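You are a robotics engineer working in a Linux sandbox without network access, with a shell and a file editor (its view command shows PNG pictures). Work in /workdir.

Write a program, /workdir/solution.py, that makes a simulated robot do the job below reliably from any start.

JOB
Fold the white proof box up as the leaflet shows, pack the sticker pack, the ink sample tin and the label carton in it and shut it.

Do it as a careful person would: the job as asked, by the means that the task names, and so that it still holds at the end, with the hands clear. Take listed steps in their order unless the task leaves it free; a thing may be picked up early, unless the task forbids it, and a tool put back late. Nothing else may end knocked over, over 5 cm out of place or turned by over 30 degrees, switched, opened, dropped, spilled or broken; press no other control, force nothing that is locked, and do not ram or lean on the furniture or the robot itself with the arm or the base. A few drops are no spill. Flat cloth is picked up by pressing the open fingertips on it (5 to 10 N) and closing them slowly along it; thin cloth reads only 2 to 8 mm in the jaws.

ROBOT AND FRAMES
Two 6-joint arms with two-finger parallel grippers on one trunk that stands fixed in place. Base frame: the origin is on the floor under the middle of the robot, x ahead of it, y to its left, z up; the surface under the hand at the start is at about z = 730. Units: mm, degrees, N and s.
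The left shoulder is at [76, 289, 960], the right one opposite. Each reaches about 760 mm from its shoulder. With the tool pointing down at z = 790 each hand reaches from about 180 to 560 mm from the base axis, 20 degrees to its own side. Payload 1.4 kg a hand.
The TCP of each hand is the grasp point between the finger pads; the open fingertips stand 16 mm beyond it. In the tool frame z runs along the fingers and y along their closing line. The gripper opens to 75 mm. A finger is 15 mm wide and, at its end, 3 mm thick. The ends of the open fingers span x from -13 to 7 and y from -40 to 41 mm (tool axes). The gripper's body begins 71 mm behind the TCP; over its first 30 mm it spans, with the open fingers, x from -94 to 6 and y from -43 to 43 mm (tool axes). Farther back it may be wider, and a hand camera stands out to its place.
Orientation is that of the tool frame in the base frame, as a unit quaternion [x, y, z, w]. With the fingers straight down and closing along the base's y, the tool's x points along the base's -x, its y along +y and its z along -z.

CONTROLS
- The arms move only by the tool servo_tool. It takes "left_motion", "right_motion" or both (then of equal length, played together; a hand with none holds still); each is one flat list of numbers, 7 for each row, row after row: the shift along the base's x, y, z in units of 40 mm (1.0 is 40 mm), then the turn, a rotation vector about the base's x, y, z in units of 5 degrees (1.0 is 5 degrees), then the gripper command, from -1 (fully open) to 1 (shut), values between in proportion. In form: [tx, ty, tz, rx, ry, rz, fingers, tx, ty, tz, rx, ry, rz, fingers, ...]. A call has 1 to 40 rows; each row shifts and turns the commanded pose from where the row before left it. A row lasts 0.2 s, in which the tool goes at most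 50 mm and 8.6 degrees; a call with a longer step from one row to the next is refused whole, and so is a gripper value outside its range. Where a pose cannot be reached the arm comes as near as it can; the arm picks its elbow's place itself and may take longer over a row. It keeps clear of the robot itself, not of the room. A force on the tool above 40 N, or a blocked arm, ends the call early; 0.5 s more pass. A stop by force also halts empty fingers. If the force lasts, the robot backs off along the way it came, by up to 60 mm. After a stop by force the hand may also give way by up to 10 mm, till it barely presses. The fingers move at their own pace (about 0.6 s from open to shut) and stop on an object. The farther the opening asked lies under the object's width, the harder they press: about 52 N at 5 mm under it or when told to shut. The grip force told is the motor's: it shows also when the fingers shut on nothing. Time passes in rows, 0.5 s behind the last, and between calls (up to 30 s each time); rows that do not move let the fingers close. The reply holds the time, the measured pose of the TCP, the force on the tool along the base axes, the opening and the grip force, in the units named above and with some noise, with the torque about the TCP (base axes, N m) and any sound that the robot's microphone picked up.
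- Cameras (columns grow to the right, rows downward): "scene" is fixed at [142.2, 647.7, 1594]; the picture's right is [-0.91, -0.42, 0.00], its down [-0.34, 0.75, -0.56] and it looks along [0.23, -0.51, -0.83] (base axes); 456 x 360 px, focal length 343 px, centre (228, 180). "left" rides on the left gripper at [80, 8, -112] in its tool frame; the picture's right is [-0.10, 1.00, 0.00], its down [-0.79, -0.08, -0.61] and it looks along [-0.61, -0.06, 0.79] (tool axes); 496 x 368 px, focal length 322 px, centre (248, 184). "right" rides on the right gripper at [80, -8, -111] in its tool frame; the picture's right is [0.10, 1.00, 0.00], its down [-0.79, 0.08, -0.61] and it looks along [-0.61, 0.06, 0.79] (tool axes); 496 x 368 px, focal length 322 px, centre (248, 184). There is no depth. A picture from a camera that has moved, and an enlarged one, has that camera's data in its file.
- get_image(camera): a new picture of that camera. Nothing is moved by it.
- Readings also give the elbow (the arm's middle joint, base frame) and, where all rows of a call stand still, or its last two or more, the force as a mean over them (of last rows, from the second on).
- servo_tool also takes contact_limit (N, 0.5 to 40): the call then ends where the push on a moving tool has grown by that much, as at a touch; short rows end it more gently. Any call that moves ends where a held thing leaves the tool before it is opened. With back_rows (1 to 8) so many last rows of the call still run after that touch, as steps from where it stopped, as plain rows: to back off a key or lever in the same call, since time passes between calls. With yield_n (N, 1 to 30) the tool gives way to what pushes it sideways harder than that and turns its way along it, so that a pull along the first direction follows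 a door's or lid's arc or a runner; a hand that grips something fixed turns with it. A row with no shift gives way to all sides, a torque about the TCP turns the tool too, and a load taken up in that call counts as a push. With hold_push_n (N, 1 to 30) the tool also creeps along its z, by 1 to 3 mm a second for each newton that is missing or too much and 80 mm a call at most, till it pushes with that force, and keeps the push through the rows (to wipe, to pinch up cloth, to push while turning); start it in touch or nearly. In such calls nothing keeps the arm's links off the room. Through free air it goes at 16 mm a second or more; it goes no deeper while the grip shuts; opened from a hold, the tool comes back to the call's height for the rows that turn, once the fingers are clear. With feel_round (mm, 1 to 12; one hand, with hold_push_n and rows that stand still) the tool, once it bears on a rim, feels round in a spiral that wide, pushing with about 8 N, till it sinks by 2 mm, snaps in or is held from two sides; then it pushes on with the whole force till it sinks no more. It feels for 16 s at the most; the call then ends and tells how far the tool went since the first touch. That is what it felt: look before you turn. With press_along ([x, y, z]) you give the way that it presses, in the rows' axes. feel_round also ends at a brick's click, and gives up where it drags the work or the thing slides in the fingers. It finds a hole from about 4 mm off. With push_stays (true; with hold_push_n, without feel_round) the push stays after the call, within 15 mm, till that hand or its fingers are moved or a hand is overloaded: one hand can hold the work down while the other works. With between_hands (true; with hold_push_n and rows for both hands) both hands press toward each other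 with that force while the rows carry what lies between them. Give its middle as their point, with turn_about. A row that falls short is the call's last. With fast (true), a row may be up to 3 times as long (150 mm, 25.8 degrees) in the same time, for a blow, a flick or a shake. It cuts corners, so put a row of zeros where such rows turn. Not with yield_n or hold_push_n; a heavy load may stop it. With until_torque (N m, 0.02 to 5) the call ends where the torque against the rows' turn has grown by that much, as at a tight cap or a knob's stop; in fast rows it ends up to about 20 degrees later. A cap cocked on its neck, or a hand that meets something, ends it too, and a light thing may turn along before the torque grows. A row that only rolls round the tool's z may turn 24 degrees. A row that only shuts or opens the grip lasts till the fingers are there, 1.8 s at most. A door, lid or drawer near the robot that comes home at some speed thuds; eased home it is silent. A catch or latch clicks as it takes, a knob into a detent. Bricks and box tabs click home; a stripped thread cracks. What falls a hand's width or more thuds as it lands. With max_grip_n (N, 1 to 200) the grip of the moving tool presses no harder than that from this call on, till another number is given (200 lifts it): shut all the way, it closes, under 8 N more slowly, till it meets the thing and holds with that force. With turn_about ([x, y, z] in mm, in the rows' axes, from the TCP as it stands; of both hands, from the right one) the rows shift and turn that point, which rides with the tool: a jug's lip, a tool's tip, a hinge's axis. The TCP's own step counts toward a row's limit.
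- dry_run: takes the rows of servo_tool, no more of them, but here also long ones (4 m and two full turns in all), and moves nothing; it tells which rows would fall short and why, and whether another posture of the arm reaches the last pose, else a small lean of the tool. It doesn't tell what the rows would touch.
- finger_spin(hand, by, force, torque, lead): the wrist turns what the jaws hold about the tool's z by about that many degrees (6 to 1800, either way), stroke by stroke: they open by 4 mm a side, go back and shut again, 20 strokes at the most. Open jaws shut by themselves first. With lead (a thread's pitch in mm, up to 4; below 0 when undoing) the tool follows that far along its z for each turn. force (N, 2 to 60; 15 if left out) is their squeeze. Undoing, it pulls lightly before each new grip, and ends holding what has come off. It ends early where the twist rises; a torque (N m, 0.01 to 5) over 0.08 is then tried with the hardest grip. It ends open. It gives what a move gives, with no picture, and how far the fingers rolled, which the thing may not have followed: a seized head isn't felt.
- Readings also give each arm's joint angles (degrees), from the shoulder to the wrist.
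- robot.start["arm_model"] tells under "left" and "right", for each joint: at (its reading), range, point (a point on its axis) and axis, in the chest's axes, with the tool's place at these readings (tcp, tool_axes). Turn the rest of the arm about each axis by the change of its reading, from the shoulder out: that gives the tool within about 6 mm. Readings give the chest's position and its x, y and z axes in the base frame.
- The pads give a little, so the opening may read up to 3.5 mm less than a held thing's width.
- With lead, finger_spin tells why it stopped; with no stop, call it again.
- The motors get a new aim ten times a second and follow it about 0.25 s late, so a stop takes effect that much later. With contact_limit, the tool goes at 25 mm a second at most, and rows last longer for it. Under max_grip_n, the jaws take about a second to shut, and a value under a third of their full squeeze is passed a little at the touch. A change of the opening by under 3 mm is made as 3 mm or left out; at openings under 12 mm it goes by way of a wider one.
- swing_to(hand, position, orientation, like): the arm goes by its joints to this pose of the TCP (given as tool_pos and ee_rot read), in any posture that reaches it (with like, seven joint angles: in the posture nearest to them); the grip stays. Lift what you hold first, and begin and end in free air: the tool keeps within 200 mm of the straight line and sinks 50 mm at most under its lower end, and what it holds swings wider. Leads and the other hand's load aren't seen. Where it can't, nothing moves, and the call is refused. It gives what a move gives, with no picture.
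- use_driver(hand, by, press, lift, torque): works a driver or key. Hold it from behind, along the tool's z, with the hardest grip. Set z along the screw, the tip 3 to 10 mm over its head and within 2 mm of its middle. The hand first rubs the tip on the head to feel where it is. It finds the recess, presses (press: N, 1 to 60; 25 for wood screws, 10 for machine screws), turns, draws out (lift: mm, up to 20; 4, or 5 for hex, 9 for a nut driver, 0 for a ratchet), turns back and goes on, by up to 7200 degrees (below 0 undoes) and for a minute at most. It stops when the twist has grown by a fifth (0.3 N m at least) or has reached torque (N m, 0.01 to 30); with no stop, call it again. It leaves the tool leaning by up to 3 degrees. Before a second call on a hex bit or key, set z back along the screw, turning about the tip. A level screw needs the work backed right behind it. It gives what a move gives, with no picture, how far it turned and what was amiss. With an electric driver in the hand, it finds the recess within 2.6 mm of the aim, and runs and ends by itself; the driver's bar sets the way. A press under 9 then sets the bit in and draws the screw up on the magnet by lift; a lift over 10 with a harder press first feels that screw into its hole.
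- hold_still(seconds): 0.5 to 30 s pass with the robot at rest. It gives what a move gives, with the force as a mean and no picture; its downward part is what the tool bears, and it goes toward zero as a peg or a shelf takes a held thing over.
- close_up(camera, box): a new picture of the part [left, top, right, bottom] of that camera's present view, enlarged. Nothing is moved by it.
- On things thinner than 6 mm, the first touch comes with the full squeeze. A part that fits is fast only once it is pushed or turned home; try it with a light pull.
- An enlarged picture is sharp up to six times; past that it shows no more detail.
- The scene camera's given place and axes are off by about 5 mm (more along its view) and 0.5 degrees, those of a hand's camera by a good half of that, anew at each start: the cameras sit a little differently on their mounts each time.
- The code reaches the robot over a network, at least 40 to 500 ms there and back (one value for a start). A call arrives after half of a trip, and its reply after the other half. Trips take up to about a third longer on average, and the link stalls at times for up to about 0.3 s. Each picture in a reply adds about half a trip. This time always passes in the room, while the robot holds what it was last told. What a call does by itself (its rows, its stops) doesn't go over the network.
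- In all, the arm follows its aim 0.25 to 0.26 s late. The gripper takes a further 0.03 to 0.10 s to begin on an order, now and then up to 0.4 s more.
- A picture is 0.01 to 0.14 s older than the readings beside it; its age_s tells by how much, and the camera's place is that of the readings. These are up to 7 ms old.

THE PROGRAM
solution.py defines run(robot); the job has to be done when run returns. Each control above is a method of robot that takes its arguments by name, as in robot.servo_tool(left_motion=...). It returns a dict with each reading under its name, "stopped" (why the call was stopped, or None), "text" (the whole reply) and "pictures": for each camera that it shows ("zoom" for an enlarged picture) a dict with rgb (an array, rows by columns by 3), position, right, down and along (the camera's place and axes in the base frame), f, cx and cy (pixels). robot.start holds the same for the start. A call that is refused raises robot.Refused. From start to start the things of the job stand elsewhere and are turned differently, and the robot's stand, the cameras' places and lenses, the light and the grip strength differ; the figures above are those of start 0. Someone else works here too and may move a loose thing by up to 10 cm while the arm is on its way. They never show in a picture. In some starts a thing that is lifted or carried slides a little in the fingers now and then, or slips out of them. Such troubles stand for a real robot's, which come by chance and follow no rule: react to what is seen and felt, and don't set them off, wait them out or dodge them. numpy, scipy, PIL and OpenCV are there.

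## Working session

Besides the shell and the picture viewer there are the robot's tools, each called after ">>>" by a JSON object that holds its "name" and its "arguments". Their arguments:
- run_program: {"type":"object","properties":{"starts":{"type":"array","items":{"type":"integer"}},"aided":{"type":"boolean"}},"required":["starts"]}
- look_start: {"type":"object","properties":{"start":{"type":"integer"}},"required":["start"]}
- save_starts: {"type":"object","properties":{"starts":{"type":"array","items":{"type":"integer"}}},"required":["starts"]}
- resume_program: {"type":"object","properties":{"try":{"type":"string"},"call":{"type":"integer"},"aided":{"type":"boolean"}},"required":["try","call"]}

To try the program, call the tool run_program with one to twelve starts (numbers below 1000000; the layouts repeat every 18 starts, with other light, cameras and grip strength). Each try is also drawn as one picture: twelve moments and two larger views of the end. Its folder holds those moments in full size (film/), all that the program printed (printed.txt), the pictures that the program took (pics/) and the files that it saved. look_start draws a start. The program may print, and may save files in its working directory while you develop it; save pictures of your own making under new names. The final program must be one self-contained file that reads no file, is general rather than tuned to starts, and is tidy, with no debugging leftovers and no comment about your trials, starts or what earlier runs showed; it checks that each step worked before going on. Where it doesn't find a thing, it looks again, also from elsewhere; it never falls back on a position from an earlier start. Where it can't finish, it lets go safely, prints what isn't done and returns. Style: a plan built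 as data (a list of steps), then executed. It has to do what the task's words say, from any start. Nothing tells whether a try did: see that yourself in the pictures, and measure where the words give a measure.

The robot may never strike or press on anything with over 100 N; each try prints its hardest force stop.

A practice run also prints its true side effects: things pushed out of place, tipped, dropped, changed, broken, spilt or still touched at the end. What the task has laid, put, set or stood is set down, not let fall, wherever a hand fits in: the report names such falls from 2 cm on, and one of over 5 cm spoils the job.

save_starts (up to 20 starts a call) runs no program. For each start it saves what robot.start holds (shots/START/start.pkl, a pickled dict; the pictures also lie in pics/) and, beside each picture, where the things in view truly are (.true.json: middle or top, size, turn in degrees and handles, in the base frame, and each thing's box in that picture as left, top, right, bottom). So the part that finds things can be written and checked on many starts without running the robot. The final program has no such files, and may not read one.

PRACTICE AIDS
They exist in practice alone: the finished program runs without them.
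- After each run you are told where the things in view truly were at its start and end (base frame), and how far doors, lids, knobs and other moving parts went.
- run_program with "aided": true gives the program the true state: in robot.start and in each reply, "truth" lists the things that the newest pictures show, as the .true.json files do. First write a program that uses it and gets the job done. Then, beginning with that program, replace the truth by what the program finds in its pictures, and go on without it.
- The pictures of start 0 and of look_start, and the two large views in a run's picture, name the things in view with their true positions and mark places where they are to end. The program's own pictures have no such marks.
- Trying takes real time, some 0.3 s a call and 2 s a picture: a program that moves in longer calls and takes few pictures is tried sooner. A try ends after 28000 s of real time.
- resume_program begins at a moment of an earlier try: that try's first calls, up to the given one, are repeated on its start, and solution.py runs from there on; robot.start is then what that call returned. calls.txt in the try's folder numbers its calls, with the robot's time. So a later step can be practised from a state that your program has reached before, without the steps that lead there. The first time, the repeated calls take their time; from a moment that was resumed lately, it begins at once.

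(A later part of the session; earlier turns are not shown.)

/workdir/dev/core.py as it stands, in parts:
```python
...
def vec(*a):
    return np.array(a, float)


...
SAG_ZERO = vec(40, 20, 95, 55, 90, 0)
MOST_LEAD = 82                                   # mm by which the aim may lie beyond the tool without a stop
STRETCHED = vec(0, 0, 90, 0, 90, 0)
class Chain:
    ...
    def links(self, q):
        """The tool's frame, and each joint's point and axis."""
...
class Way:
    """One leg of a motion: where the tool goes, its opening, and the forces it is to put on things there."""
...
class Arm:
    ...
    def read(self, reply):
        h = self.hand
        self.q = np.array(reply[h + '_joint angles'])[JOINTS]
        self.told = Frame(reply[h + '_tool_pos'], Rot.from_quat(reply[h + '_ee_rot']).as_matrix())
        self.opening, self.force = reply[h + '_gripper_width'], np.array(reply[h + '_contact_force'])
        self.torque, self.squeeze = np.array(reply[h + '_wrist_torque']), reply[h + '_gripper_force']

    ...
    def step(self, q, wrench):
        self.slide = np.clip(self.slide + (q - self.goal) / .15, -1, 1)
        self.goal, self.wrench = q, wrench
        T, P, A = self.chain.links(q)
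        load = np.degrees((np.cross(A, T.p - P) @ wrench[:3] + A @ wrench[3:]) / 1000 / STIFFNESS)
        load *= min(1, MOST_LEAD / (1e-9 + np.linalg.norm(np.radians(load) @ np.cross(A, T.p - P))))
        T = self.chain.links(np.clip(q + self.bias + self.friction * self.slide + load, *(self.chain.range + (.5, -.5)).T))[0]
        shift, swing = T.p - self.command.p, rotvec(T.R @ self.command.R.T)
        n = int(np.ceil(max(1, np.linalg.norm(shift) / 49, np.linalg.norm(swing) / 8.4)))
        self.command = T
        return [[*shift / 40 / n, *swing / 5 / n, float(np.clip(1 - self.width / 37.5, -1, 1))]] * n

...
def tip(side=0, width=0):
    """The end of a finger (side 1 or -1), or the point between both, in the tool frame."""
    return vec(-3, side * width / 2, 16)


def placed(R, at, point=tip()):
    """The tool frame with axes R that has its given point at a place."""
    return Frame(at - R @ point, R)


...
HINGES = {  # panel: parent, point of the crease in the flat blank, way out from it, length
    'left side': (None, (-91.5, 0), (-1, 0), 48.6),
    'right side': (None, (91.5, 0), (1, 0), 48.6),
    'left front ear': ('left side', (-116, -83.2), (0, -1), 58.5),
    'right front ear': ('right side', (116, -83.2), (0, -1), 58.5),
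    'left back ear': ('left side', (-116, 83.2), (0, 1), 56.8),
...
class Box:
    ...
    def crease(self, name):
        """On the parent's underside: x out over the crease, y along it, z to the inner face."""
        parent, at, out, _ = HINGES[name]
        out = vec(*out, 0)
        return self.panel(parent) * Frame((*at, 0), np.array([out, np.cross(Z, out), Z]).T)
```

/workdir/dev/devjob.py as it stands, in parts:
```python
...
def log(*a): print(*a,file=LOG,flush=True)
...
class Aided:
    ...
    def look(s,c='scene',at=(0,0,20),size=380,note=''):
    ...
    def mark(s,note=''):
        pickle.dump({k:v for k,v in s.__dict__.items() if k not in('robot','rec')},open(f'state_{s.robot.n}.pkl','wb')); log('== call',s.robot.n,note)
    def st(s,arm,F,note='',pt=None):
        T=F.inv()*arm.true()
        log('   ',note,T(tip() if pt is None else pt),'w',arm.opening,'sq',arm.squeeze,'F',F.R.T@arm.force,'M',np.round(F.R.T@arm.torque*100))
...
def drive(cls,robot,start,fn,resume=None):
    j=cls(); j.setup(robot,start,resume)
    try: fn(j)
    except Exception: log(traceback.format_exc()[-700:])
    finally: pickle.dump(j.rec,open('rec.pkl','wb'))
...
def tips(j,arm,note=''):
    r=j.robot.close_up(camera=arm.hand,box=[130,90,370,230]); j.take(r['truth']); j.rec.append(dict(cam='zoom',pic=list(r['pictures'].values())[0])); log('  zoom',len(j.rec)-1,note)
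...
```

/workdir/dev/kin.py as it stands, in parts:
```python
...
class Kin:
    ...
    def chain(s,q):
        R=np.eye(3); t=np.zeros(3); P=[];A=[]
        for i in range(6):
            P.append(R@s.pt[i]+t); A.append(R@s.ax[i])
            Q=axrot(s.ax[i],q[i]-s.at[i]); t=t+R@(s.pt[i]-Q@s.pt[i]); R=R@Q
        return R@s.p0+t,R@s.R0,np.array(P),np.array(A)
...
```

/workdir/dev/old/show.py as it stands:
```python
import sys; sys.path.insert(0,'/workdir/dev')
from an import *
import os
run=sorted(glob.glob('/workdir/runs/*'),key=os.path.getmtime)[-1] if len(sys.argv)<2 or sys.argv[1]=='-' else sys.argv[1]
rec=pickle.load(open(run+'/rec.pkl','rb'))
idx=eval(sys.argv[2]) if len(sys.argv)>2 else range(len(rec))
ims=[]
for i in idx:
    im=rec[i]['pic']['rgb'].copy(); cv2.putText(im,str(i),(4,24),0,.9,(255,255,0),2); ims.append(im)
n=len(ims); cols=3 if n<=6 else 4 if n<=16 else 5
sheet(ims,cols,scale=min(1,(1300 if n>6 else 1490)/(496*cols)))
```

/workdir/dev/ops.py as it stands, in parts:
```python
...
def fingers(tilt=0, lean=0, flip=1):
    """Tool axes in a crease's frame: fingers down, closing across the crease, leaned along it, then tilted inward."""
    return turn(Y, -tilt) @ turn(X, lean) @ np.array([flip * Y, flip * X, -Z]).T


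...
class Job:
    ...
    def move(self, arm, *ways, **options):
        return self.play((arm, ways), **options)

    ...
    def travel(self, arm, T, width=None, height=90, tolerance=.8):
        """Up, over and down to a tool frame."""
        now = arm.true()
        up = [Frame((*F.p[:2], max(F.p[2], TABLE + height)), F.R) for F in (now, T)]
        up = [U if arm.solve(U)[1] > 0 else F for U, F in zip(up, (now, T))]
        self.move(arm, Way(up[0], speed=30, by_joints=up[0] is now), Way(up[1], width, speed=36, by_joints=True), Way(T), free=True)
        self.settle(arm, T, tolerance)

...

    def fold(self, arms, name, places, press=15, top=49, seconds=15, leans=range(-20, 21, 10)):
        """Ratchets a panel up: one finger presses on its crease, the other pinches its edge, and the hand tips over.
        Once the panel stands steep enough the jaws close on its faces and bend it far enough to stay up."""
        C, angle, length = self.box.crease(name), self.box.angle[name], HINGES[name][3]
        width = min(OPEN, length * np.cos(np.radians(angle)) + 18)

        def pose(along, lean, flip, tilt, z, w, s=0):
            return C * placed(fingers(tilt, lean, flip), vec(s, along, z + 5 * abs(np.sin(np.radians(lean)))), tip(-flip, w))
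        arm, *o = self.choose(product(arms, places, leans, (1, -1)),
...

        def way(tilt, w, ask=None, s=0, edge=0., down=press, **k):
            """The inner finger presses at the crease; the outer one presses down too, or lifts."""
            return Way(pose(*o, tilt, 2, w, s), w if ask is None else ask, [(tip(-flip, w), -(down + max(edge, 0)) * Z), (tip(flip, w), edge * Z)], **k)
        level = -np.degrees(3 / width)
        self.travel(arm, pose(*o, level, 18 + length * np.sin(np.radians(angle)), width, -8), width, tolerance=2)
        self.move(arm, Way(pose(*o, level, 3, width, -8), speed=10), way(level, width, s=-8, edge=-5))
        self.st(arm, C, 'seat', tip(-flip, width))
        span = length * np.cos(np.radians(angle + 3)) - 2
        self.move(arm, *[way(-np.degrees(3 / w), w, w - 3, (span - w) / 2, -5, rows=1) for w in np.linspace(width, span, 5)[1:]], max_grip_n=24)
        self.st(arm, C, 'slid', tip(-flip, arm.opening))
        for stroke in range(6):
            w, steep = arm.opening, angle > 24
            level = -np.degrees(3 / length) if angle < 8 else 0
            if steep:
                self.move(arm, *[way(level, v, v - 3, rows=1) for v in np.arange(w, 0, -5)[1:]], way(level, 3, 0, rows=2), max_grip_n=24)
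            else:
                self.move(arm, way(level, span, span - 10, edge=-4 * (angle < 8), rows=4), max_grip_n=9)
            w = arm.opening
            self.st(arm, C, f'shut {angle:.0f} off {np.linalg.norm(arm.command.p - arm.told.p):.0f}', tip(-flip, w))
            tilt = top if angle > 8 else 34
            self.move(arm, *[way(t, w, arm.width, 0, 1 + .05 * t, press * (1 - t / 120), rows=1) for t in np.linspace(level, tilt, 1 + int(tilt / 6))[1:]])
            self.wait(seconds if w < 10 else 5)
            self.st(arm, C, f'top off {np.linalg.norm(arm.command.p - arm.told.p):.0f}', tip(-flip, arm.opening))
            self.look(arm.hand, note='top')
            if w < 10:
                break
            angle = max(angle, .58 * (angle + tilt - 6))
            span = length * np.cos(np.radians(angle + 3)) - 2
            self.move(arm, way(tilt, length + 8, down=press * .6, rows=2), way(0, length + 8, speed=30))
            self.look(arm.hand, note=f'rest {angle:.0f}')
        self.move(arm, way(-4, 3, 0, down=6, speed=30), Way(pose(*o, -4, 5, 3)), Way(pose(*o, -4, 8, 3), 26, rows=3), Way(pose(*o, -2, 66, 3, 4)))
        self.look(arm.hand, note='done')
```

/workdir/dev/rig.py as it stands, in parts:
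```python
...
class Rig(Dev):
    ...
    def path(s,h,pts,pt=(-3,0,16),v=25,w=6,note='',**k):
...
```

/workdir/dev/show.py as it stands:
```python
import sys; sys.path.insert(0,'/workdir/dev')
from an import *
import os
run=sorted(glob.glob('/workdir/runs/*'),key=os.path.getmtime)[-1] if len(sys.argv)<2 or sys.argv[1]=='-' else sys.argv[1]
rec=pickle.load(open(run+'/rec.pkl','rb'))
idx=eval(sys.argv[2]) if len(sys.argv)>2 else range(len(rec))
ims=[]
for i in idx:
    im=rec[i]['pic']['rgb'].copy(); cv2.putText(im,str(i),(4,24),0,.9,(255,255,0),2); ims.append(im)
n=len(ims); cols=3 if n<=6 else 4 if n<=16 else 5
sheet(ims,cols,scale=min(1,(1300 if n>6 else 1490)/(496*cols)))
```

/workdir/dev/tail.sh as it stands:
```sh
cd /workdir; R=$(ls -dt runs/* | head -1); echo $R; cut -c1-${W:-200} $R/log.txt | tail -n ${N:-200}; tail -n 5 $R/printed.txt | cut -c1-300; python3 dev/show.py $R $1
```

View /tmp/m.png

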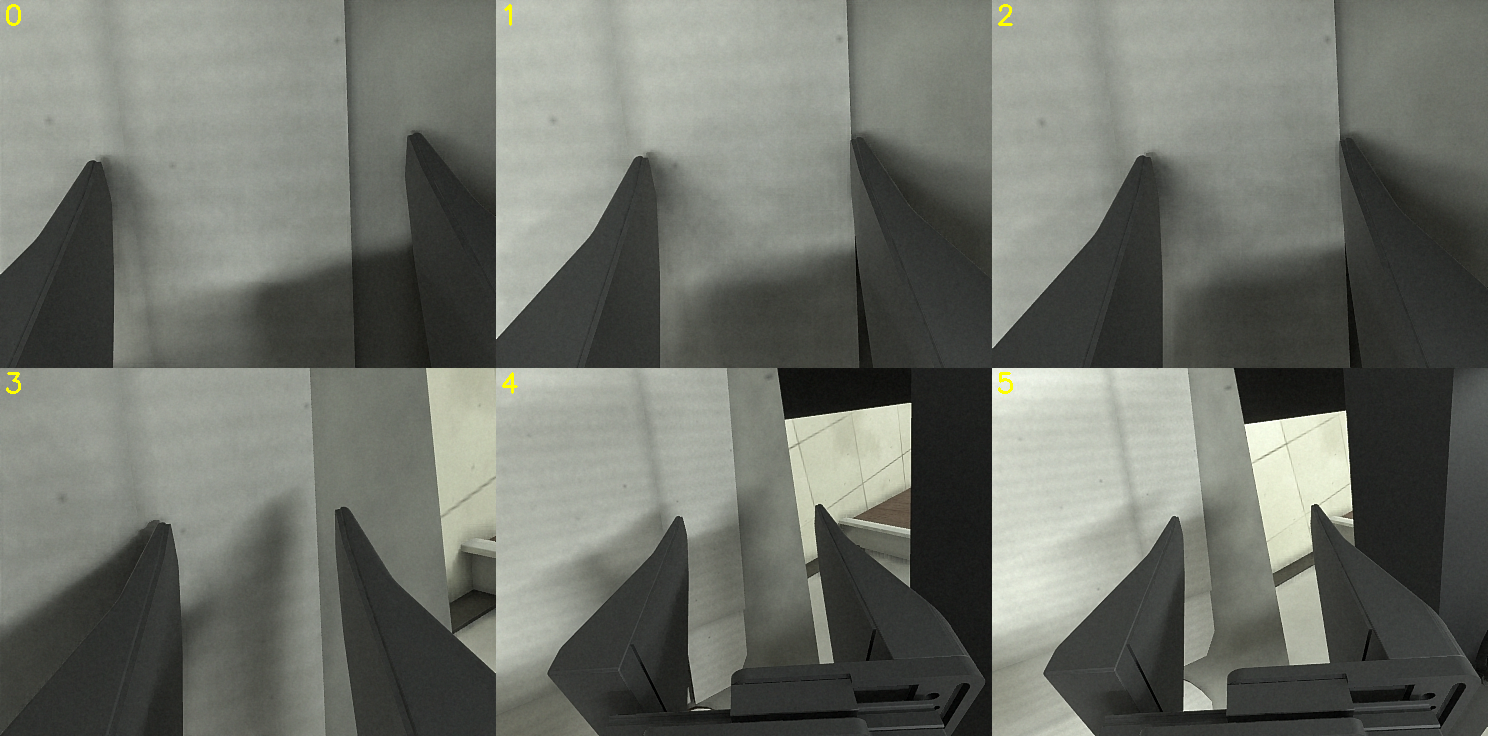

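```bash
cd /workdir/dev && python3 - <<'E'
s=open('ops.py').read()
s=s.replace("press=15, top=49","press=19, top=49")
s=s.replace("span = length * np.cos(np.radians(angle + 3)) - 2\n        self.move","span = length * np.cos(np.radians(angle + 3))\n        self.move")
s=s.replace("way(level, span, span - 10, edge=-4 * (angle < 8), rows=4), max_grip_n=9)","way(level, span, span - 12, edge=-2 * (angle < 8), rows=3), max_grip_n=7.5 if angle < 8 else 9)")
s=s.replace("press * (1 - t / 120)","press * (1 - t / 100)")
s=s.replace("""            self.look(arm.hand, note=f'rest {angle:.0f}')\n""","")
s=s.replace("""            if w < 10:
                break
""","""            if w < 10 or arm.squeeze < 3:
                break
""")
open('ops.py','w').write(s)
s=open('core.py').read()
s=s.replace("MOST_LEAD = 82 ","MOST_LEAD = 100")
s=s.replace("""        self.slide = np.clip(self.slide + (q - self.goal) / .15, -1, 1)
        self.goal, self.wrench = q, wrench
""","")
s=s.replace("""        T = self.chain.links(np.clip(""","""        pressing = (np.abs(load) > 1) & (np.abs(q - self.goal) < .6)
        self.slide = np.where(pressing, np.sign(load), np.clip(self.slide + (q - self.goal) / .15, -1, 1))
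        self.goal, self.wrench = q, wrench
        T = self.chain.links(np.clip(""")
open('core.py','w').write(s)
E
cd ..; cat > solution.py <<'E'
import sys
sys.path.insert(0,'/workdir/dev')
from devjob import *
def run(robot): drive(J,robot,13,go,('029_start13',4))
def go(j):
    L,R=j.arms['left'],j.arms['right']
    for name,pl in (('left side',(-40,0,40)),('right side',(-40,0,40)),('lid flap',(-30,0,30)),('left lid wing',(-20,0,20)),('right lid wing',(-20,0,20))):
        for k in range(2):
            try: j.fold([L],name,pl,leans=range(-30,31,10))
            except Trouble as e: log(e); break
            if j.box.angle[name]>70: break
        j.mark(name); log(L.bias*10,L.friction*10)
E
python3 dev/mock.py 13
```

```text
   choose 9.5 left (0, 20, 1)
   choose 9.5 left (0, 20, 1)
== call 22 left side
[-0.2 -0.4 -0.1  0.3  0.4 -1.4] [1.5 5.9 4.  4.9 1.9 1.3]
   choose 11.8 left (0, 0, -1)
   choose 11.8 left (0, 0, -1)
== call 40 right side
[-0.2 -0.4 -0.1  0.3  0.4 -1.4] [1.5 5.9 4.  4.9 1.9 1.3]
   choose 12 left (0, 0, 1)
   choose 12 left (0, 0, 1)
== call 58 lid flap
[-0.2 -0.4 -0.1  0.3  0.4 -1.4] [1.5 5.9 4.  4.9 1.9 1.3]
   choose 5.8 left (-20, -20, -1)
   choose 5.8 left (-20, -20, -1)
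== call 76 left lid wing
[-0.2 -0.4 -0.1  0.3  0.4 -1.4] [1.5 5.9 4.  4.9 1.9 1.3]
   choose 12 left (0, 0, 1)
   choose 12 left (0, 0, 1)
== call 94 right lid wing
[-0.2 -0.4 -0.1  0.3  0.4 -1.4] [1.5 5.9 4.  4.9 1.9 1.3]
```

>>> {"name": "resume_program", "arguments": {"try": "029_start13", "call": 4, "aided": true}}

```text
start 13: the program ran to its end; ended at 244 s after 111 calls; force stops 0; side effects: none; picture: runs/034_start13/film.png
truly, at the start (base frame, mm): white proof box middle [362.0, 59.0, 731.0], turned -11.0 degrees; sticker pack middle [306.0, -268.0, 749.0], turned -82.0 degrees; white proof box inside top [362.0, 61.0, 733.0], turned -11.0 degrees; ink sample tin middle [394.0, -265.0, 753.0], turned -85.0 degrees; label carton middle [483.0, -249.0, 752.0], turned -89.0 degrees; white proof box left side middle [247.0, 81.0, 731.0], turned to 0.0 degrees (shut 90.0, open 0.0); proofs board middle [398.0, -260.0, 737.0], turned -85.0 degrees; white proof box left front ear middle [226.0, -29.0, 731.0], turned to -0.0 degrees (shut 90.0, open 0.0); white proof box front wall middle [340.0, -51.0, 731.0], turned to -0.0 degrees (shut 90.0, open 0.0); white proof box inner wall middle [330.0, -106.0, 731.0], turned to -0.0 degrees (shut 90.0, open 0.0); white proof box wall top middle [335.0, -79.0, 731.0], turned to -0.0 degrees (shut 90.0, open 0.0); white proof box left back ear middle [269.0, 190.0, 731.0], turned to 0.0 degrees (shut 90.0, open 0.0); white proof box back wall middle [383.0, 169.0, 731.0], turned to -0.0 degrees (shut 90.0, open 0.0); white proof box right side middle [476.0, 37.0, 731.0], turned to 0.0 degrees (shut 90.0, open 0.0); white proof box right front ear middle [455.0, -74.0, 731.0], turned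 to -0.0 degrees (shut 90.0, open 0.0); white proof box right back ear middle [497.0, 146.0, 731.0], turned to 0.0 degrees (shut 90.0, open 0.0)
truly, at the end (base frame, mm): white proof box middle [387.0, 90.0, 732.0], turned -8.0 degrees; sticker pack middle [306.0, -268.0, 749.0], turned -82.0 degrees; white proof box inside top [387.0, 92.0, 733.0], turned -8.0 degrees; ink sample tin middle [394.0, -265.0, 753.0], turned -85.0 degrees; label carton middle [483.0, -249.0, 752.0], turned -89.0 degrees; white proof box right lid wing middle [522.0, 295.0, 734.0], turned to 7.5 degrees (shut 90.0, open 0.0); white proof box lid middle [416.0, 306.0, 731.0], turned to 0.0 degrees (shut 90.0, open 0.0); white proof box right back ear middle [497.0, 187.0, 756.0], turned to 0.0 degrees (shut 90.0, open 0.0); white proof box lid flap middle [430.0, 407.0, 732.0], turned to 0.7 degrees (shut 90.0, open 0.0); white proof box back wall middle [402.0, 201.0, 732.0], turned to -0.0 degrees (shut 90.0, open 0.0); white proof box left lid wing middle [311.0, 324.0, 732.0], turned to 0.0 degrees (shut 90.0, open 0.0); white proof box right side middle [483.0, 77.0, 756.0], turned to 78.8 degrees (shut 90.0, open 0.0); white proof box left back ear middle [286.0, 216.0, 732.0], turned to 0.9 degrees (shut 90.0, open 0.0); box leaflet middle [733.0, 126.0, 863.0], turned -105.0 degrees; proofs board middle [398.0, -260.0, 737.0], turned -85.0 degrees; white proof box left side middle [271.0, 106.0, 732.0], turned to 0.5 degrees (shut 90.0, open 0.0)
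truly, parts that move: white proof box left side turns from 90 (shut) to 0 (open) degrees: 0 at the start, 0 to 0.6 on the way, 0.5 at the end; white proof box left front ear turns from 90 (shut) to 0 (open) degrees: -0 at the start, -0 to 0.5 on the way, 0.5 at the end; white proof box front wall turns from 90 (shut) to 0 (open) degrees: -0 at the start, -0 to 0.3 on the way, 0 at the end; white proof box inner wall turns from 90 (shut) to 0 (open) degrees: -0 at the start, -0 to -0 on the way, -0 at the end; white proof box wall top turns from 90 (shut) to 0 (open) degrees: -0 at the start, -0 to -0 on the way, -0 at the end; white proof box left back ear turns from 90 (shut) to 0 (open) degrees: 0 at the start, 0 to 0.9 on the way, 0.9 at the end; white proof box back wall turns from 90 (shut) to 0 (open) degrees: -0 at the start, -0.1 to 0.1 on the way, -0 at the end; white proof box right side turns from 90 (shut) to 0 (open) degrees: 0 at the start, 0 to 133.3 on the way, 78.8 at the end
```

```bash
cd /workdir; sed -i 's/ ears//' dev/tail.sh; sh dev/tail.sh | sed -E 's/ (LFE|RFE|LBE|RBE)=-?[0-3]\??//g'
```

```text
runs/034_start13
   choose 9.5 left (0, 20, 1)
    seat [ 5.7 -7.8 -6.1] w 66.9 sq 0.1 F [-1.2  1.1 24. ] M [-7.  7. -8.]
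    slid [14.3 -7.4 -5.1] w 48.3 sq 15.0 F [-0.6 -1.5 28.9] M [-20.  29.   5.]
    shut 0 off 80 [15.8 -5.8 -2.9] w 45.4 sq 10.5 F [-0.5 -1.3 20.3] M [ -2.  32. -10.]
    top off 33 [ 9.2 -6.   2. ] w 36.5 sq 0.1 F [ 2.5  1.  11.2] M [-6.  9.  1.]
  pic0 top [386.   73.6  -9.3] tilt 0 
  pic1 done [384.6  73.8  -9.4] tilt 0 
   choose 10.4 left (0, 20, 1)
    seat [ 2.4 -5.2 -3.5] w 66.2 sq 0.0 F [-2.5  0.6 21.6] M [ -2. -19. -24.]
    slid [13.9 -7.3 -5.9] w 48.6 sq 16.0 F [ 1.3  0.8 24. ] M [-16.  57.  14.]
    shut 0 off 77 [15.7 -5.8 -3.7] w 44.8 sq 8.2 F [ 2.5 -1.1 23.5] M [-17.  63.  10.]
    top off 34 [ 8.4 -4.8  2.1] w 35.8 sq 0.1 F [ 1.7  1.  11.7] M [-4.  8. -1.]
  pic2 top [380.3  75.1  -9.6] tilt 0
  pic3 done [379.4  75.4  -9.4] tilt 0
== call 23 left side
[-2.   0.9 -2.7  0.3 -0.6 -1.9] [1.  6.2 3.5 4.3 1.9 1.2]
   choose 11.9 left (0, 0, -1)
    seat [-11.8   2.3  -6.3] w 66.9 sq 0.0 F [ 1.7 -1.  24.4] M [10. 87. -1.]
    slid [-3.7  2.9 -5.8] w 50.6 sq 17.6 F [ 2.9 -1.8 22.4] M [17. 68.  3.]
    shut 0 off 86 [-1.   2.4 -4.4] w 49.6 sq 4.2 F [ 1.5 -1.4 21. ] M [ 5. 51. -1.]
    top off 78 [-2.9  2.3 -3.3] w 34.9 sq 0.1 F [ 1.8 -0.5  9.6] M [-1.  9. -1.]
  pic4 top [382.   75.2  -9.3] tilt 0
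  pic5 done [383.7  74.7  -9.1] tilt 0
   choose 11.8 left (0, 0, -1)
    seat [-9.5  4.8 -4.6] w 66.2 sq 0.1 F [ 1.3 -0.3 21.8] M [ 7. 75.  4.]
    slid [-1.2  3.8 -5.2] w 48.0 sq 11.8 F [-2.9  0.5 23. ] M [ 2. 14. -3.]
    shut -0 off 86 [-0.1  2.8 -5.1] w 47.4 sq 8.8 F [ 3.4 -0.6 21.1] M [11. 62. -4.]
    top off 83 [-3.8  2.6 -3.3] w 46.7 sq 4.5 F [ 2.7 -1.4  8.1] M [ 1. 25.  0.]
  pic6 top [385.   74.8  -9. ] tilt 0 RS=37
    shut 16 off 82 [-0.1  2.2 -3.9] w 46.4 sq 10.2 F [ 2.4  0.1 18.6] M [ 9. 51. -4.]
    top off 84 [-1.4  1.  -2.5] w 42.6 sq 11.4 F [1.6 1.  9.5] M [ 2. 20. -5.]
  pic7 top [385.6  75.3  -9.2] tilt 0 RS=63
    shut 34 off 85 [-3.2  2.9 -3.5] w 6.4 sq 5.3 F [ 0.1  0.3 20.7] M [ 1. 21. 13.]
    top off 81 [-11.    0.6  -5.2] w 3.5 sq 23.8 F [-4.1  3.6 19.2] M [  2. 128. -20.]
  pic8 top [380.6  75.3  -8.6] tilt 0 LS=1 RS=133
  pic9 done [385.   72.8  -8.9] tilt 0 LS=1 RS=79
== call 54 right side
[-0.8  0.1 -1.3 -0.1 -0.8 -1.2] [0.7 6.  2.  2.7 1.8 1. ]
   choose 12 left (0, 0, 1)
    seat [-7.4  1.5 -3.1] w 58.2 sq 0.0 F [ 1.1 -3.7 23.8] M [15. 60.  4.]
    slid [-2.   1.2 -2.7] w 46.4 sq 17.5 F [ 0.4 -1.4 23.2] M [18. 31.  2.]
    shut 0 off 48 [-1.6  1.6 -3. ] w 46.7 sq 5.6 F [-1.1 -0.1 21. ] M [ 8. 20. -0.]
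    top off 34 [0.  0.5 0.7] w 27.5 sq 0.0 F [-1.4 -0.1 12.6] M [ 6. 16. -3.]
  pic10 top [385.4  76.7  -9.1] tilt 0 LS=1 RS=79
  pic11 done [385.8  78.4  -9. ] tilt 0 LS=1 RS=79
   choose 12 left (0, 0, 1)
    seat [-5.9  0.7 -3.2] w 58.2 sq 0.0 F [-1.4  1.6 24. ] M [11. -5.  9.]
    slid [ 2.2  0.8 -2.9] w 43.2 sq 15.5 F [ 0.4 -2.2 23.9] M [15. 26.  1.]
    shut 0 off 50 [ 3.9  0.5 -2.8] w 41.6 sq 5.6 F [ 0.  -0.7 20.6] M [13. 30.  0.]
    top off 39 [ 3.  -0.7  0.4] w 29.1 sq 0.1 F [ 0.2 -0.6 12.3] M [ 8. 13. -1.]
  pic12 top [386.4  82.4  -9.1] tilt 0 LS=1 RS=79 FL=1
  pic13 done [386.8  84.8  -9. ] tilt 0 LS=1 RS=79 FL=1
== call 74 lid flap
[-2.6  1.9 -4.8  2.4 -1.6 -4.7] [1.5 6.4 1.5 1.7 2.  2.1]
   choose 10.3 left (-20, -30, -1)
    seat [ -2.5 -16.6  -2. ] w 58.6 sq 0.0 F [-0.8  0.2 24.9] M [-16.   7. -10.]
    slid [  7.9 -17.4  -1.6] w 43.8 sq 10.6 F [-0.5  2.5 25.9] M [-7. 14. -4.]
    shut 0 off 56 [  9.1 -17.6  -0.9] w 41.3 sq 7.4 F [-0.5  1.5 22.3] M [-7.  9.  9.]
    top off 36 [  7.1 -18.6   2. ] w 29.8 sq 0.1 F [ 2.1  0.8 12.3] M [-8. 13. -2.]
  pic14 top [385.2  86.2  -8.2] tilt 0 LS=1 RS=79 FL=1
  pic15 done [384.4  88.1  -7.8] tilt 0 LS=1 RS=79 FL=1
   choose 8.9 left (-20, -20, -1)
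    seat [  1.6 -16.7  -2.3] w 58.6 sq 0.0 F [-2.7 -0.6 24. ] M [  1. -28.   6.]
    slid [ 12.4 -16.4  -1.9] w 40.6 sq 13.5 F [-0.6  0.3 20.3] M [  4.  43. -11.]
    shut 0 off 55 [ 11.3 -17.4  -1.2] w 39.4 sq 9.0 F [-0.8  0.5 20.4] M [-0. 24. 10.]
    top off 35 [  7.5 -17.    1.9] w 30.1 sq 0.1 F [ 2.6 -1.7  9. ] M [-8.  4. -5.]
  pic16 top [382.7  89.2  -7. ] tilt 0 RS=79 FL=1
  pic17 done [382.2  89.8  -6.8] tilt 0 RS=79 FL=1
== call 94 left lid wing
[ 0.  -2.  -2.   2.8  2.1  2.3] [0.4 4.9 2.1 1.5 2.8 0.8]
   choose 12 left (0, 0, 1)
    seat [-11.8  -1.4  -4.8] w 58.9 sq 0.1 F [-1.5 -0.9 24.7] M [ 9. 71.  2.]
    slid [-2.6 -1.6 -5. ] w 41.6 sq 15.4 F [-2.8 -1.3 24.3] M [16. 23. -5.]
    shut 0 off 72 [-1.8 -1.2 -4.7] w 41.3 sq 6.5 F [ 1.8 -0.8 21.1] M [ 7. 53.  8.]
    top off 75 [-3.8 -1.3 -3.8] w 29.4 sq 0.1 F [ 3.2 -0.4  8.8] M [8. 4. 7.]
  pic18 top [384.9  89.9  -7.1] tilt 0 RS=79 FL=1
  pic19 done [385.8  90.4  -7.7] tilt 0 RS=79 FL=1
   choose 12 left (0, 0, 1)
    seat [-13.2  -3.3  -5.1] w 58.6 sq 0.0 F [ 3.2 -0.4 23.2] M [ 4. 73.  4.]
    slid [-3.6 -5.3 -4.6] w 40.6 sq 10.7 F [-2.5 -0.3 21.5] M [11.  5. -3.]
    shut 0 off 69 [-2.9 -4.1 -4.2] w 40.3 sq 9.3 F [ 1.2 -0.  20.7] M [ 2. 11.  0.]
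    top off 72 [-4.8 -3.3 -3.6] w 28.5 sq 0.1 F [ 1.9 -0.8  7.8] M [ 3.  5. 10.]
  pic20 top [386.8  90.4  -7.7] tilt 0 RS=79 FL=1 RW=9
  pic21 done [386.7  90.1  -7.7] tilt 0 RS=79 FL=1 RW=8
== call 115 right lid wing
[-0.9 -3.1 -0.1  2.  -0.6 -0.9] [1.5 5.8 2.3 1.5 3.3 1.5]
```

```bash
cd /workdir; cat > solution.py <<'E'
import sys
sys.path.insert(0,'/workdir/dev')
from devjob import *
def run(robot): drive(J,robot,13,go,('029_start13',4))
def stroke(j,arm,name,o,inside,press,tilts):
    C=j.box.crease(name); length=HINGES[name][3]; flip=o[2]; width=min(75,length+inside+18)
    def pose(tilt,z,w,s): return C*placed(fingers(tilt,o[1],flip),vec(s,o[0],z),tip(-flip,w))
    def way(tilt,w,ask,s,edge,**k): return Way(pose(tilt,2,w,s),ask,[(tip(-flip,w),-(press+max(edge,0))*Z),(tip(flip,w),edge*Z)],**k)
    log(name,o,inside,press)
    t0=-np.degrees(3/width); span=length+inside
    j.travel(arm,pose(t0,18,width,-8-inside),width)
    j.move(arm,Way(pose(t0,3,width,-8-inside),speed=10),way(t0,width,width,-8-inside,-5))
    j.move(arm,*[way(-np.degrees(3/w),w,w-3,(span-w)/2-inside,-5,rows=1) for w in np.linspace(width,span,5)[1:]],max_grip_n=200)
    j.st(arm,C,'slid',tip(-flip,arm.opening))
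    for t,e in tilts:
        j.move(arm,way(t,span,span-3,-inside,e,rows=3)); j.st(arm,C,f't{t} e{e}',tip(-flip,arm.opening)); j.tips(arm); log('        angle',j.box.angle[name])
        if arm.squeeze<1 and j.box.angle[name]<1: break
    j.move(arm,Way(pose(t,8,span,0),width,rows=3),Way(pose(0,45,span,0)))
    j.look(arm.hand,note='rest')
def go(j):
    L,R=j.arms['left'],j.arms['right']
    T=[(-3,-2),(-2,0),(1,0),(4,0),(8,1),(16,2),(30,3)]
    stroke(j,L,'left side',(0,20,1),0,18,T)
    stroke(j,L,'lid flap',(0,0,1),0,18,T)
E
python3 dev/mock.py 13
```

```text
left side (0, 20, 1) 0 18
  zoom 0 
lid flap (0, 0, 1) 0 18
  zoom 2 
```

>>> {"name": "resume_program", "arguments": {"try": "029_start13", "call": 4, "aided": true}}

```text
start 13: the program ran to its end; ended at 52 s after 39 calls; force stops 0; side effects: none; picture: runs/035_start13/film.png
truly, at the start (base frame, mm): white proof box middle [362.0, 59.0, 731.0], turned -11.0 degrees; sticker pack middle [306.0, -268.0, 749.0], turned -82.0 degrees; white proof box inside top [362.0, 61.0, 733.0], turned -11.0 degrees; ink sample tin middle [394.0, -265.0, 753.0], turned -85.0 degrees; label carton middle [483.0, -249.0, 752.0], turned -89.0 degrees; white proof box left side middle [247.0, 81.0, 731.0], turned to 0.0 degrees (shut 90.0, open 0.0); proofs board middle [398.0, -260.0, 737.0], turned -85.0 degrees; white proof box left front ear middle [226.0, -29.0, 731.0], turned to -0.0 degrees (shut 90.0, open 0.0); white proof box front wall middle [340.0, -51.0, 731.0], turned to -0.0 degrees (shut 90.0, open 0.0); white proof box inner wall middle [330.0, -106.0, 731.0], turned to -0.0 degrees (shut 90.0, open 0.0); white proof box wall top middle [335.0, -79.0, 731.0], turned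 to -0.0 degrees (shut 90.0, open 0.0); white proof box left back ear middle [269.0, 190.0, 731.0], turned to 0.0 degrees (shut 90.0, open 0.0); white proof box back wall middle [383.0, 169.0, 731.0], turned to -0.0 degrees (shut 90.0, open 0.0); white proof box right side middle [476.0, 37.0, 731.0], turned to 0.0 degrees (shut 90.0, open 0.0); white proof box right front ear middle [455.0, -74.0, 731.0], turned to -0.0 degrees (shut 90.0, open 0.0); white proof box right back ear middle [497.0, 146.0, 731.0], turned to 0.0 degrees (shut 90.0, open 0.0)
truly, at the end (base frame, mm): white proof box middle [389.0, 74.0, 732.0], turned -9.0 degrees; sticker pack middle [306.0, -268.0, 749.0], turned -82.0 degrees; white proof box inside top [389.0, 75.0, 733.0], turned -9.0 degrees; ink sample tin middle [394.0, -265.0, 753.0], turned -85.0 degrees; label carton middle [483.0, -249.0, 752.0], turned -89.0 degrees; white proof box lid flap middle [440.0, 389.0, 735.0], turned to 10.5 degrees (shut 90.0, open 0.0); white proof box lid middle [424.0, 289.0, 731.0], turned to 0.0 degrees (shut 90.0, open 0.0); white proof box right lid wing middle [530.0, 275.0, 732.0], turned to 0.0 degrees (shut 90.0, open 0.0); white proof box left lid wing middle [319.0, 309.0, 732.0], turned to 0.0 degrees (shut 90.0, open 0.0); white proof box back wall middle [407.0, 184.0, 732.0], turned to -0.0 degrees (shut 90.0, open 0.0); white proof box right back ear middle [522.0, 165.0, 732.0], turned to 0.0 degrees (shut 90.0, open 0.0); white proof box left back ear middle [292.0, 202.0, 732.0], turned to 0.0 degrees (shut 90.0, open 0.0); proofs board middle [398.0, -260.0, 737.0], turned -85.0 degrees; white proof box right side middle [504.0, 55.0, 732.0], turned to 0.0 degrees (shut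 90.0, open 0.0); white proof box left side middle [274.0, 92.0, 732.0], turned to 0.1 degrees (shut 90.0, open 0.0); box leaflet middle [733.0, 126.0, 863.0], turned -105.0 degrees
truly, parts that move: white proof box left side turns from 90 (shut) to 0 (open) degrees: 0 at the start, 0 to 11.1 on the way, 0.1 at the end; white proof box left front ear turns from 90 (shut) to 0 (open) degrees: -0 at the start, -0 to 0.1 on the way, 0.1 at the end; white proof box front wall turns from 90 (shut) to 0 (open) degrees: -0 at the start, -0 to 0.1 on the way, 0 at the end; white proof box inner wall turns from 90 (shut) to 0 (open) degrees: -0 at the start, -0 to -0 on the way, -0 at the end; white proof box wall top turns from 90 (shut) to 0 (open) degrees: -0 at the start, -0 to -0 on the way, 0 at the end; white proof box left back ear turns from 90 (shut) to 0 (open) degrees: 0 at the start, 0 to 0 on the way, 0 at the end; white proof box back wall turns from 90 (shut) to 0 (open) degrees: -0 at the start, -0 to 0.1 on the way, -0 at the end; white proof box right side turns from 90 (shut) to 0 (open) degrees: 0 at the start, 0 to 0 on the way, 0 at the end
```

```bash
cd /workdir; sh dev/tail.sh | grep -v zoom
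```

```text
runs/035_start13
left side (0, 20, 1) 0 18
    slid [12.  -6.1 -4.3] w 48.0 sq 11.0 F [-1.6  1.1 24.1] M [-5.  8. -4.]
    t-3 e-2 [10.7 -5.3 -3.1] w 48.0 sq 10.3 F [-0.5 -0.5 21.5] M [-8. 12. -6.]
        angle 0.4
    t-2 e0 [ 8.8 -4.3 -2. ] w 48.0 sq 10.0 F [ 0.5 -0.7 17.9] M [ 2. 50.  3.]
        angle 1.0
    t1 e0 [ 6.6 -5.4 -1. ] w 48.0 sq 9.3 F [ 3.1  0.7 21. ] M [-9. 60. 17.]
        angle 4.4
    t4 e0 [ 6.8 -5.3 -1.2] w 47.7 sq 9.5 F [ 3.2 -1.1 22.1] M [-16.  67.   4.]
        angle 7.4
    t8 e1 [ 5.9 -5.5 -0.3] w 47.7 sq 8.6 F [ 3.3  0.1 22.5] M [-20.  69.  17.]
        angle 11.1
    t16 e2 [ 5.9 -5.6  0.2] w 45.4 sq 0.0 F [ 1.8  0.5 18.6] M [-4. 39.  3.]
        angle 0.1
  pic6 rest [389.   72.9  -9.3] tilt 0 
lid flap (0, 0, 1) 0 18
    slid [ 4.3 -2.5 -2.9] w 40.0 sq 14.3 F [-0.3 -1.1 20.9] M [14. 42.  4.]
    t-3 e-2 [ 2.6 -2.6 -2.9] w 40.0 sq 13.6 F [ 0.4 -0.5 19.4] M [ 1. 46.  7.]
        angle 0.5
    t-2 e0 [ 2.2 -3.1 -2.2] w 40.0 sq 13.9 F [ 0.7 -1.1 18. ] M [-0. 45.  2.]
        angle 1.7
    t1 e0 [ 2.  -3.2 -2. ] w 39.7 sq 13.3 F [ 0.9 -1.7 17.7] M [ 7. 48.  3.]
        angle 4.3
    t4 e0 [ 2.2 -3.7 -2. ] w 39.4 sq 10.8 F [ 2.2 -2.1 18.7] M [12. 49.  1.]
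        angle 7.3
    t8 e1 [ 2.  -3.2 -1.7] w 39.4 sq 10.1 F [ 2.5 -3.6 17.3] M [24. 52.  1.]
        angle 10.8
    t16 e2 [ 1.5 -2.8 -1.8] w 39.0 sq 9.4 F [ 0.7 -1.9 18.8] M [ 2. 53.  6.]
        angle 19.0
    t30 e3 [ 0.9 -3.4 -1. ] w 38.7 sq 8.2 F [ 2.  -0.7 16.1] M [13. 33. -8.]
        angle 32.5
  pic14 rest [389.1  73.7  -9.2] tilt 0 FL=10
```

View /tmp/m.png

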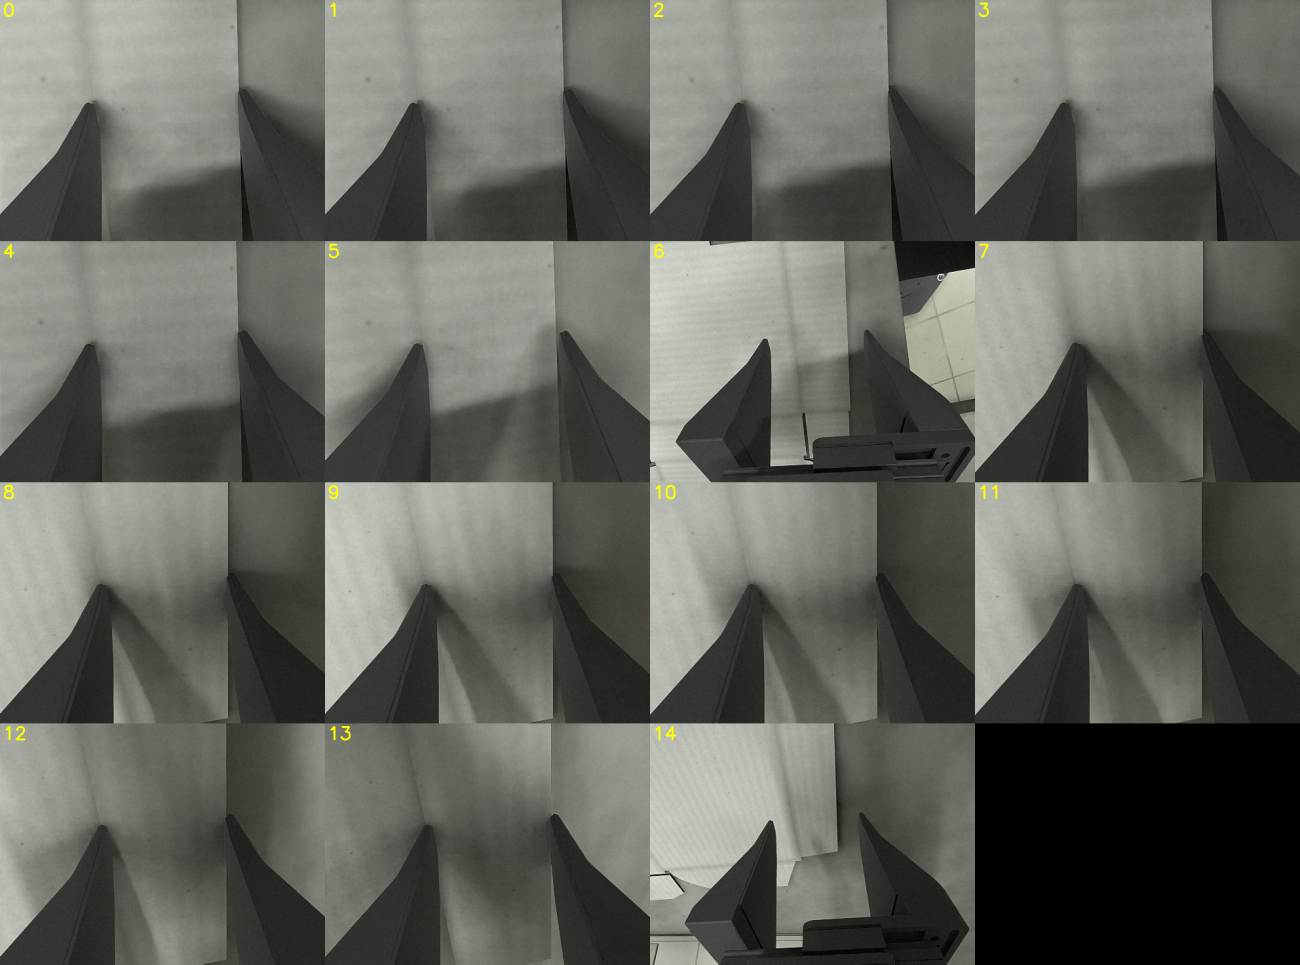

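```bash
cd /workdir; ls; ls dev; wc -l dev/*.py solution.py; cat solution.py
```

```text
dev
pics
runs
shots
solution.py
start0
__pycache__
an.py
base.py
cal.pkl
cal2.pkl
calfit.py
calrun.py
core.py
devjob.py
kin.py
mock.py
old
ops.py
rig.py
show.py
tail.sh
vis.py
   30 dev/an.py
   36 dev/base.py
   23 dev/calfit.py
   28 dev/calrun.py
  253 dev/core.py
   61 dev/devjob.py
   31 dev/kin.py
   30 dev/mock.py
  149 dev/ops.py
   93 dev/rig.py
   11 dev/show.py
   80 dev/vis.py
   24 solution.py
  849 total
import sys
sys.path.insert(0,'/workdir/dev')
from devjob import *
def run(robot): drive(J,robot,13,go,('029_start13',4))
def stroke(j,arm,name,o,inside,press,tilts):
    C=j.box.crease(name); length=HINGES[name][3]; flip=o[2]; width=min(75,length+inside+18)
    def pose(tilt,z,w,s): return C*placed(fingers(tilt,o[1],flip),vec(s,o[0],z),tip(-flip,w))
    def way(tilt,w,ask,s,edge,**k): return Way(pose(tilt,2,w,s),ask,[(tip(-flip,w),-(press+max(edge,0))*Z),(tip(flip,w),edge*Z)],**k)
    log(name,o,inside,press)
    t0=-np.degrees(3/width); span=length+inside
    j.travel(arm,pose(t0,18,width,-8-inside),width)
    j.move(arm,Way(pose(t0,3,width,-8-inside),speed=10),way(t0,width,width,-8-inside,-5))
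    j.move(arm,*[way(-np.degrees(3/w),w,w-3,(span-w)/2-inside,-5,rows=1) for w in np.linspace(width,span,5)[1:]],max_grip_n=200)
    j.st(arm,C,'slid',tip(-flip,arm.opening))
    for t,e in tilts:
        j.move(arm,way(t,span,span-3,-inside,e,rows=3)); j.st(arm,C,f't{t} e{e}',tip(-flip,arm.opening)); j.tips(arm); log('        angle',j.box.angle[name])
        if arm.squeeze<1 and j.box.angle[name]<1: break
    j.move(arm,Way(pose(t,8,span,0),width,rows=3),Way(pose(0,45,span,0)))
    j.look(arm.hand,note='rest')
def go(j):
    L,R=j.arms['left'],j.arms['right']
    T=[(-3,-2),(-2,0),(1,0),(4,0),(8,1),(16,2),(30,3)]
    stroke(j,L,'left side',(0,20,1),0,18,T)
    stroke(j,L,'lid flap',(0,0,1),0,18,T)
```

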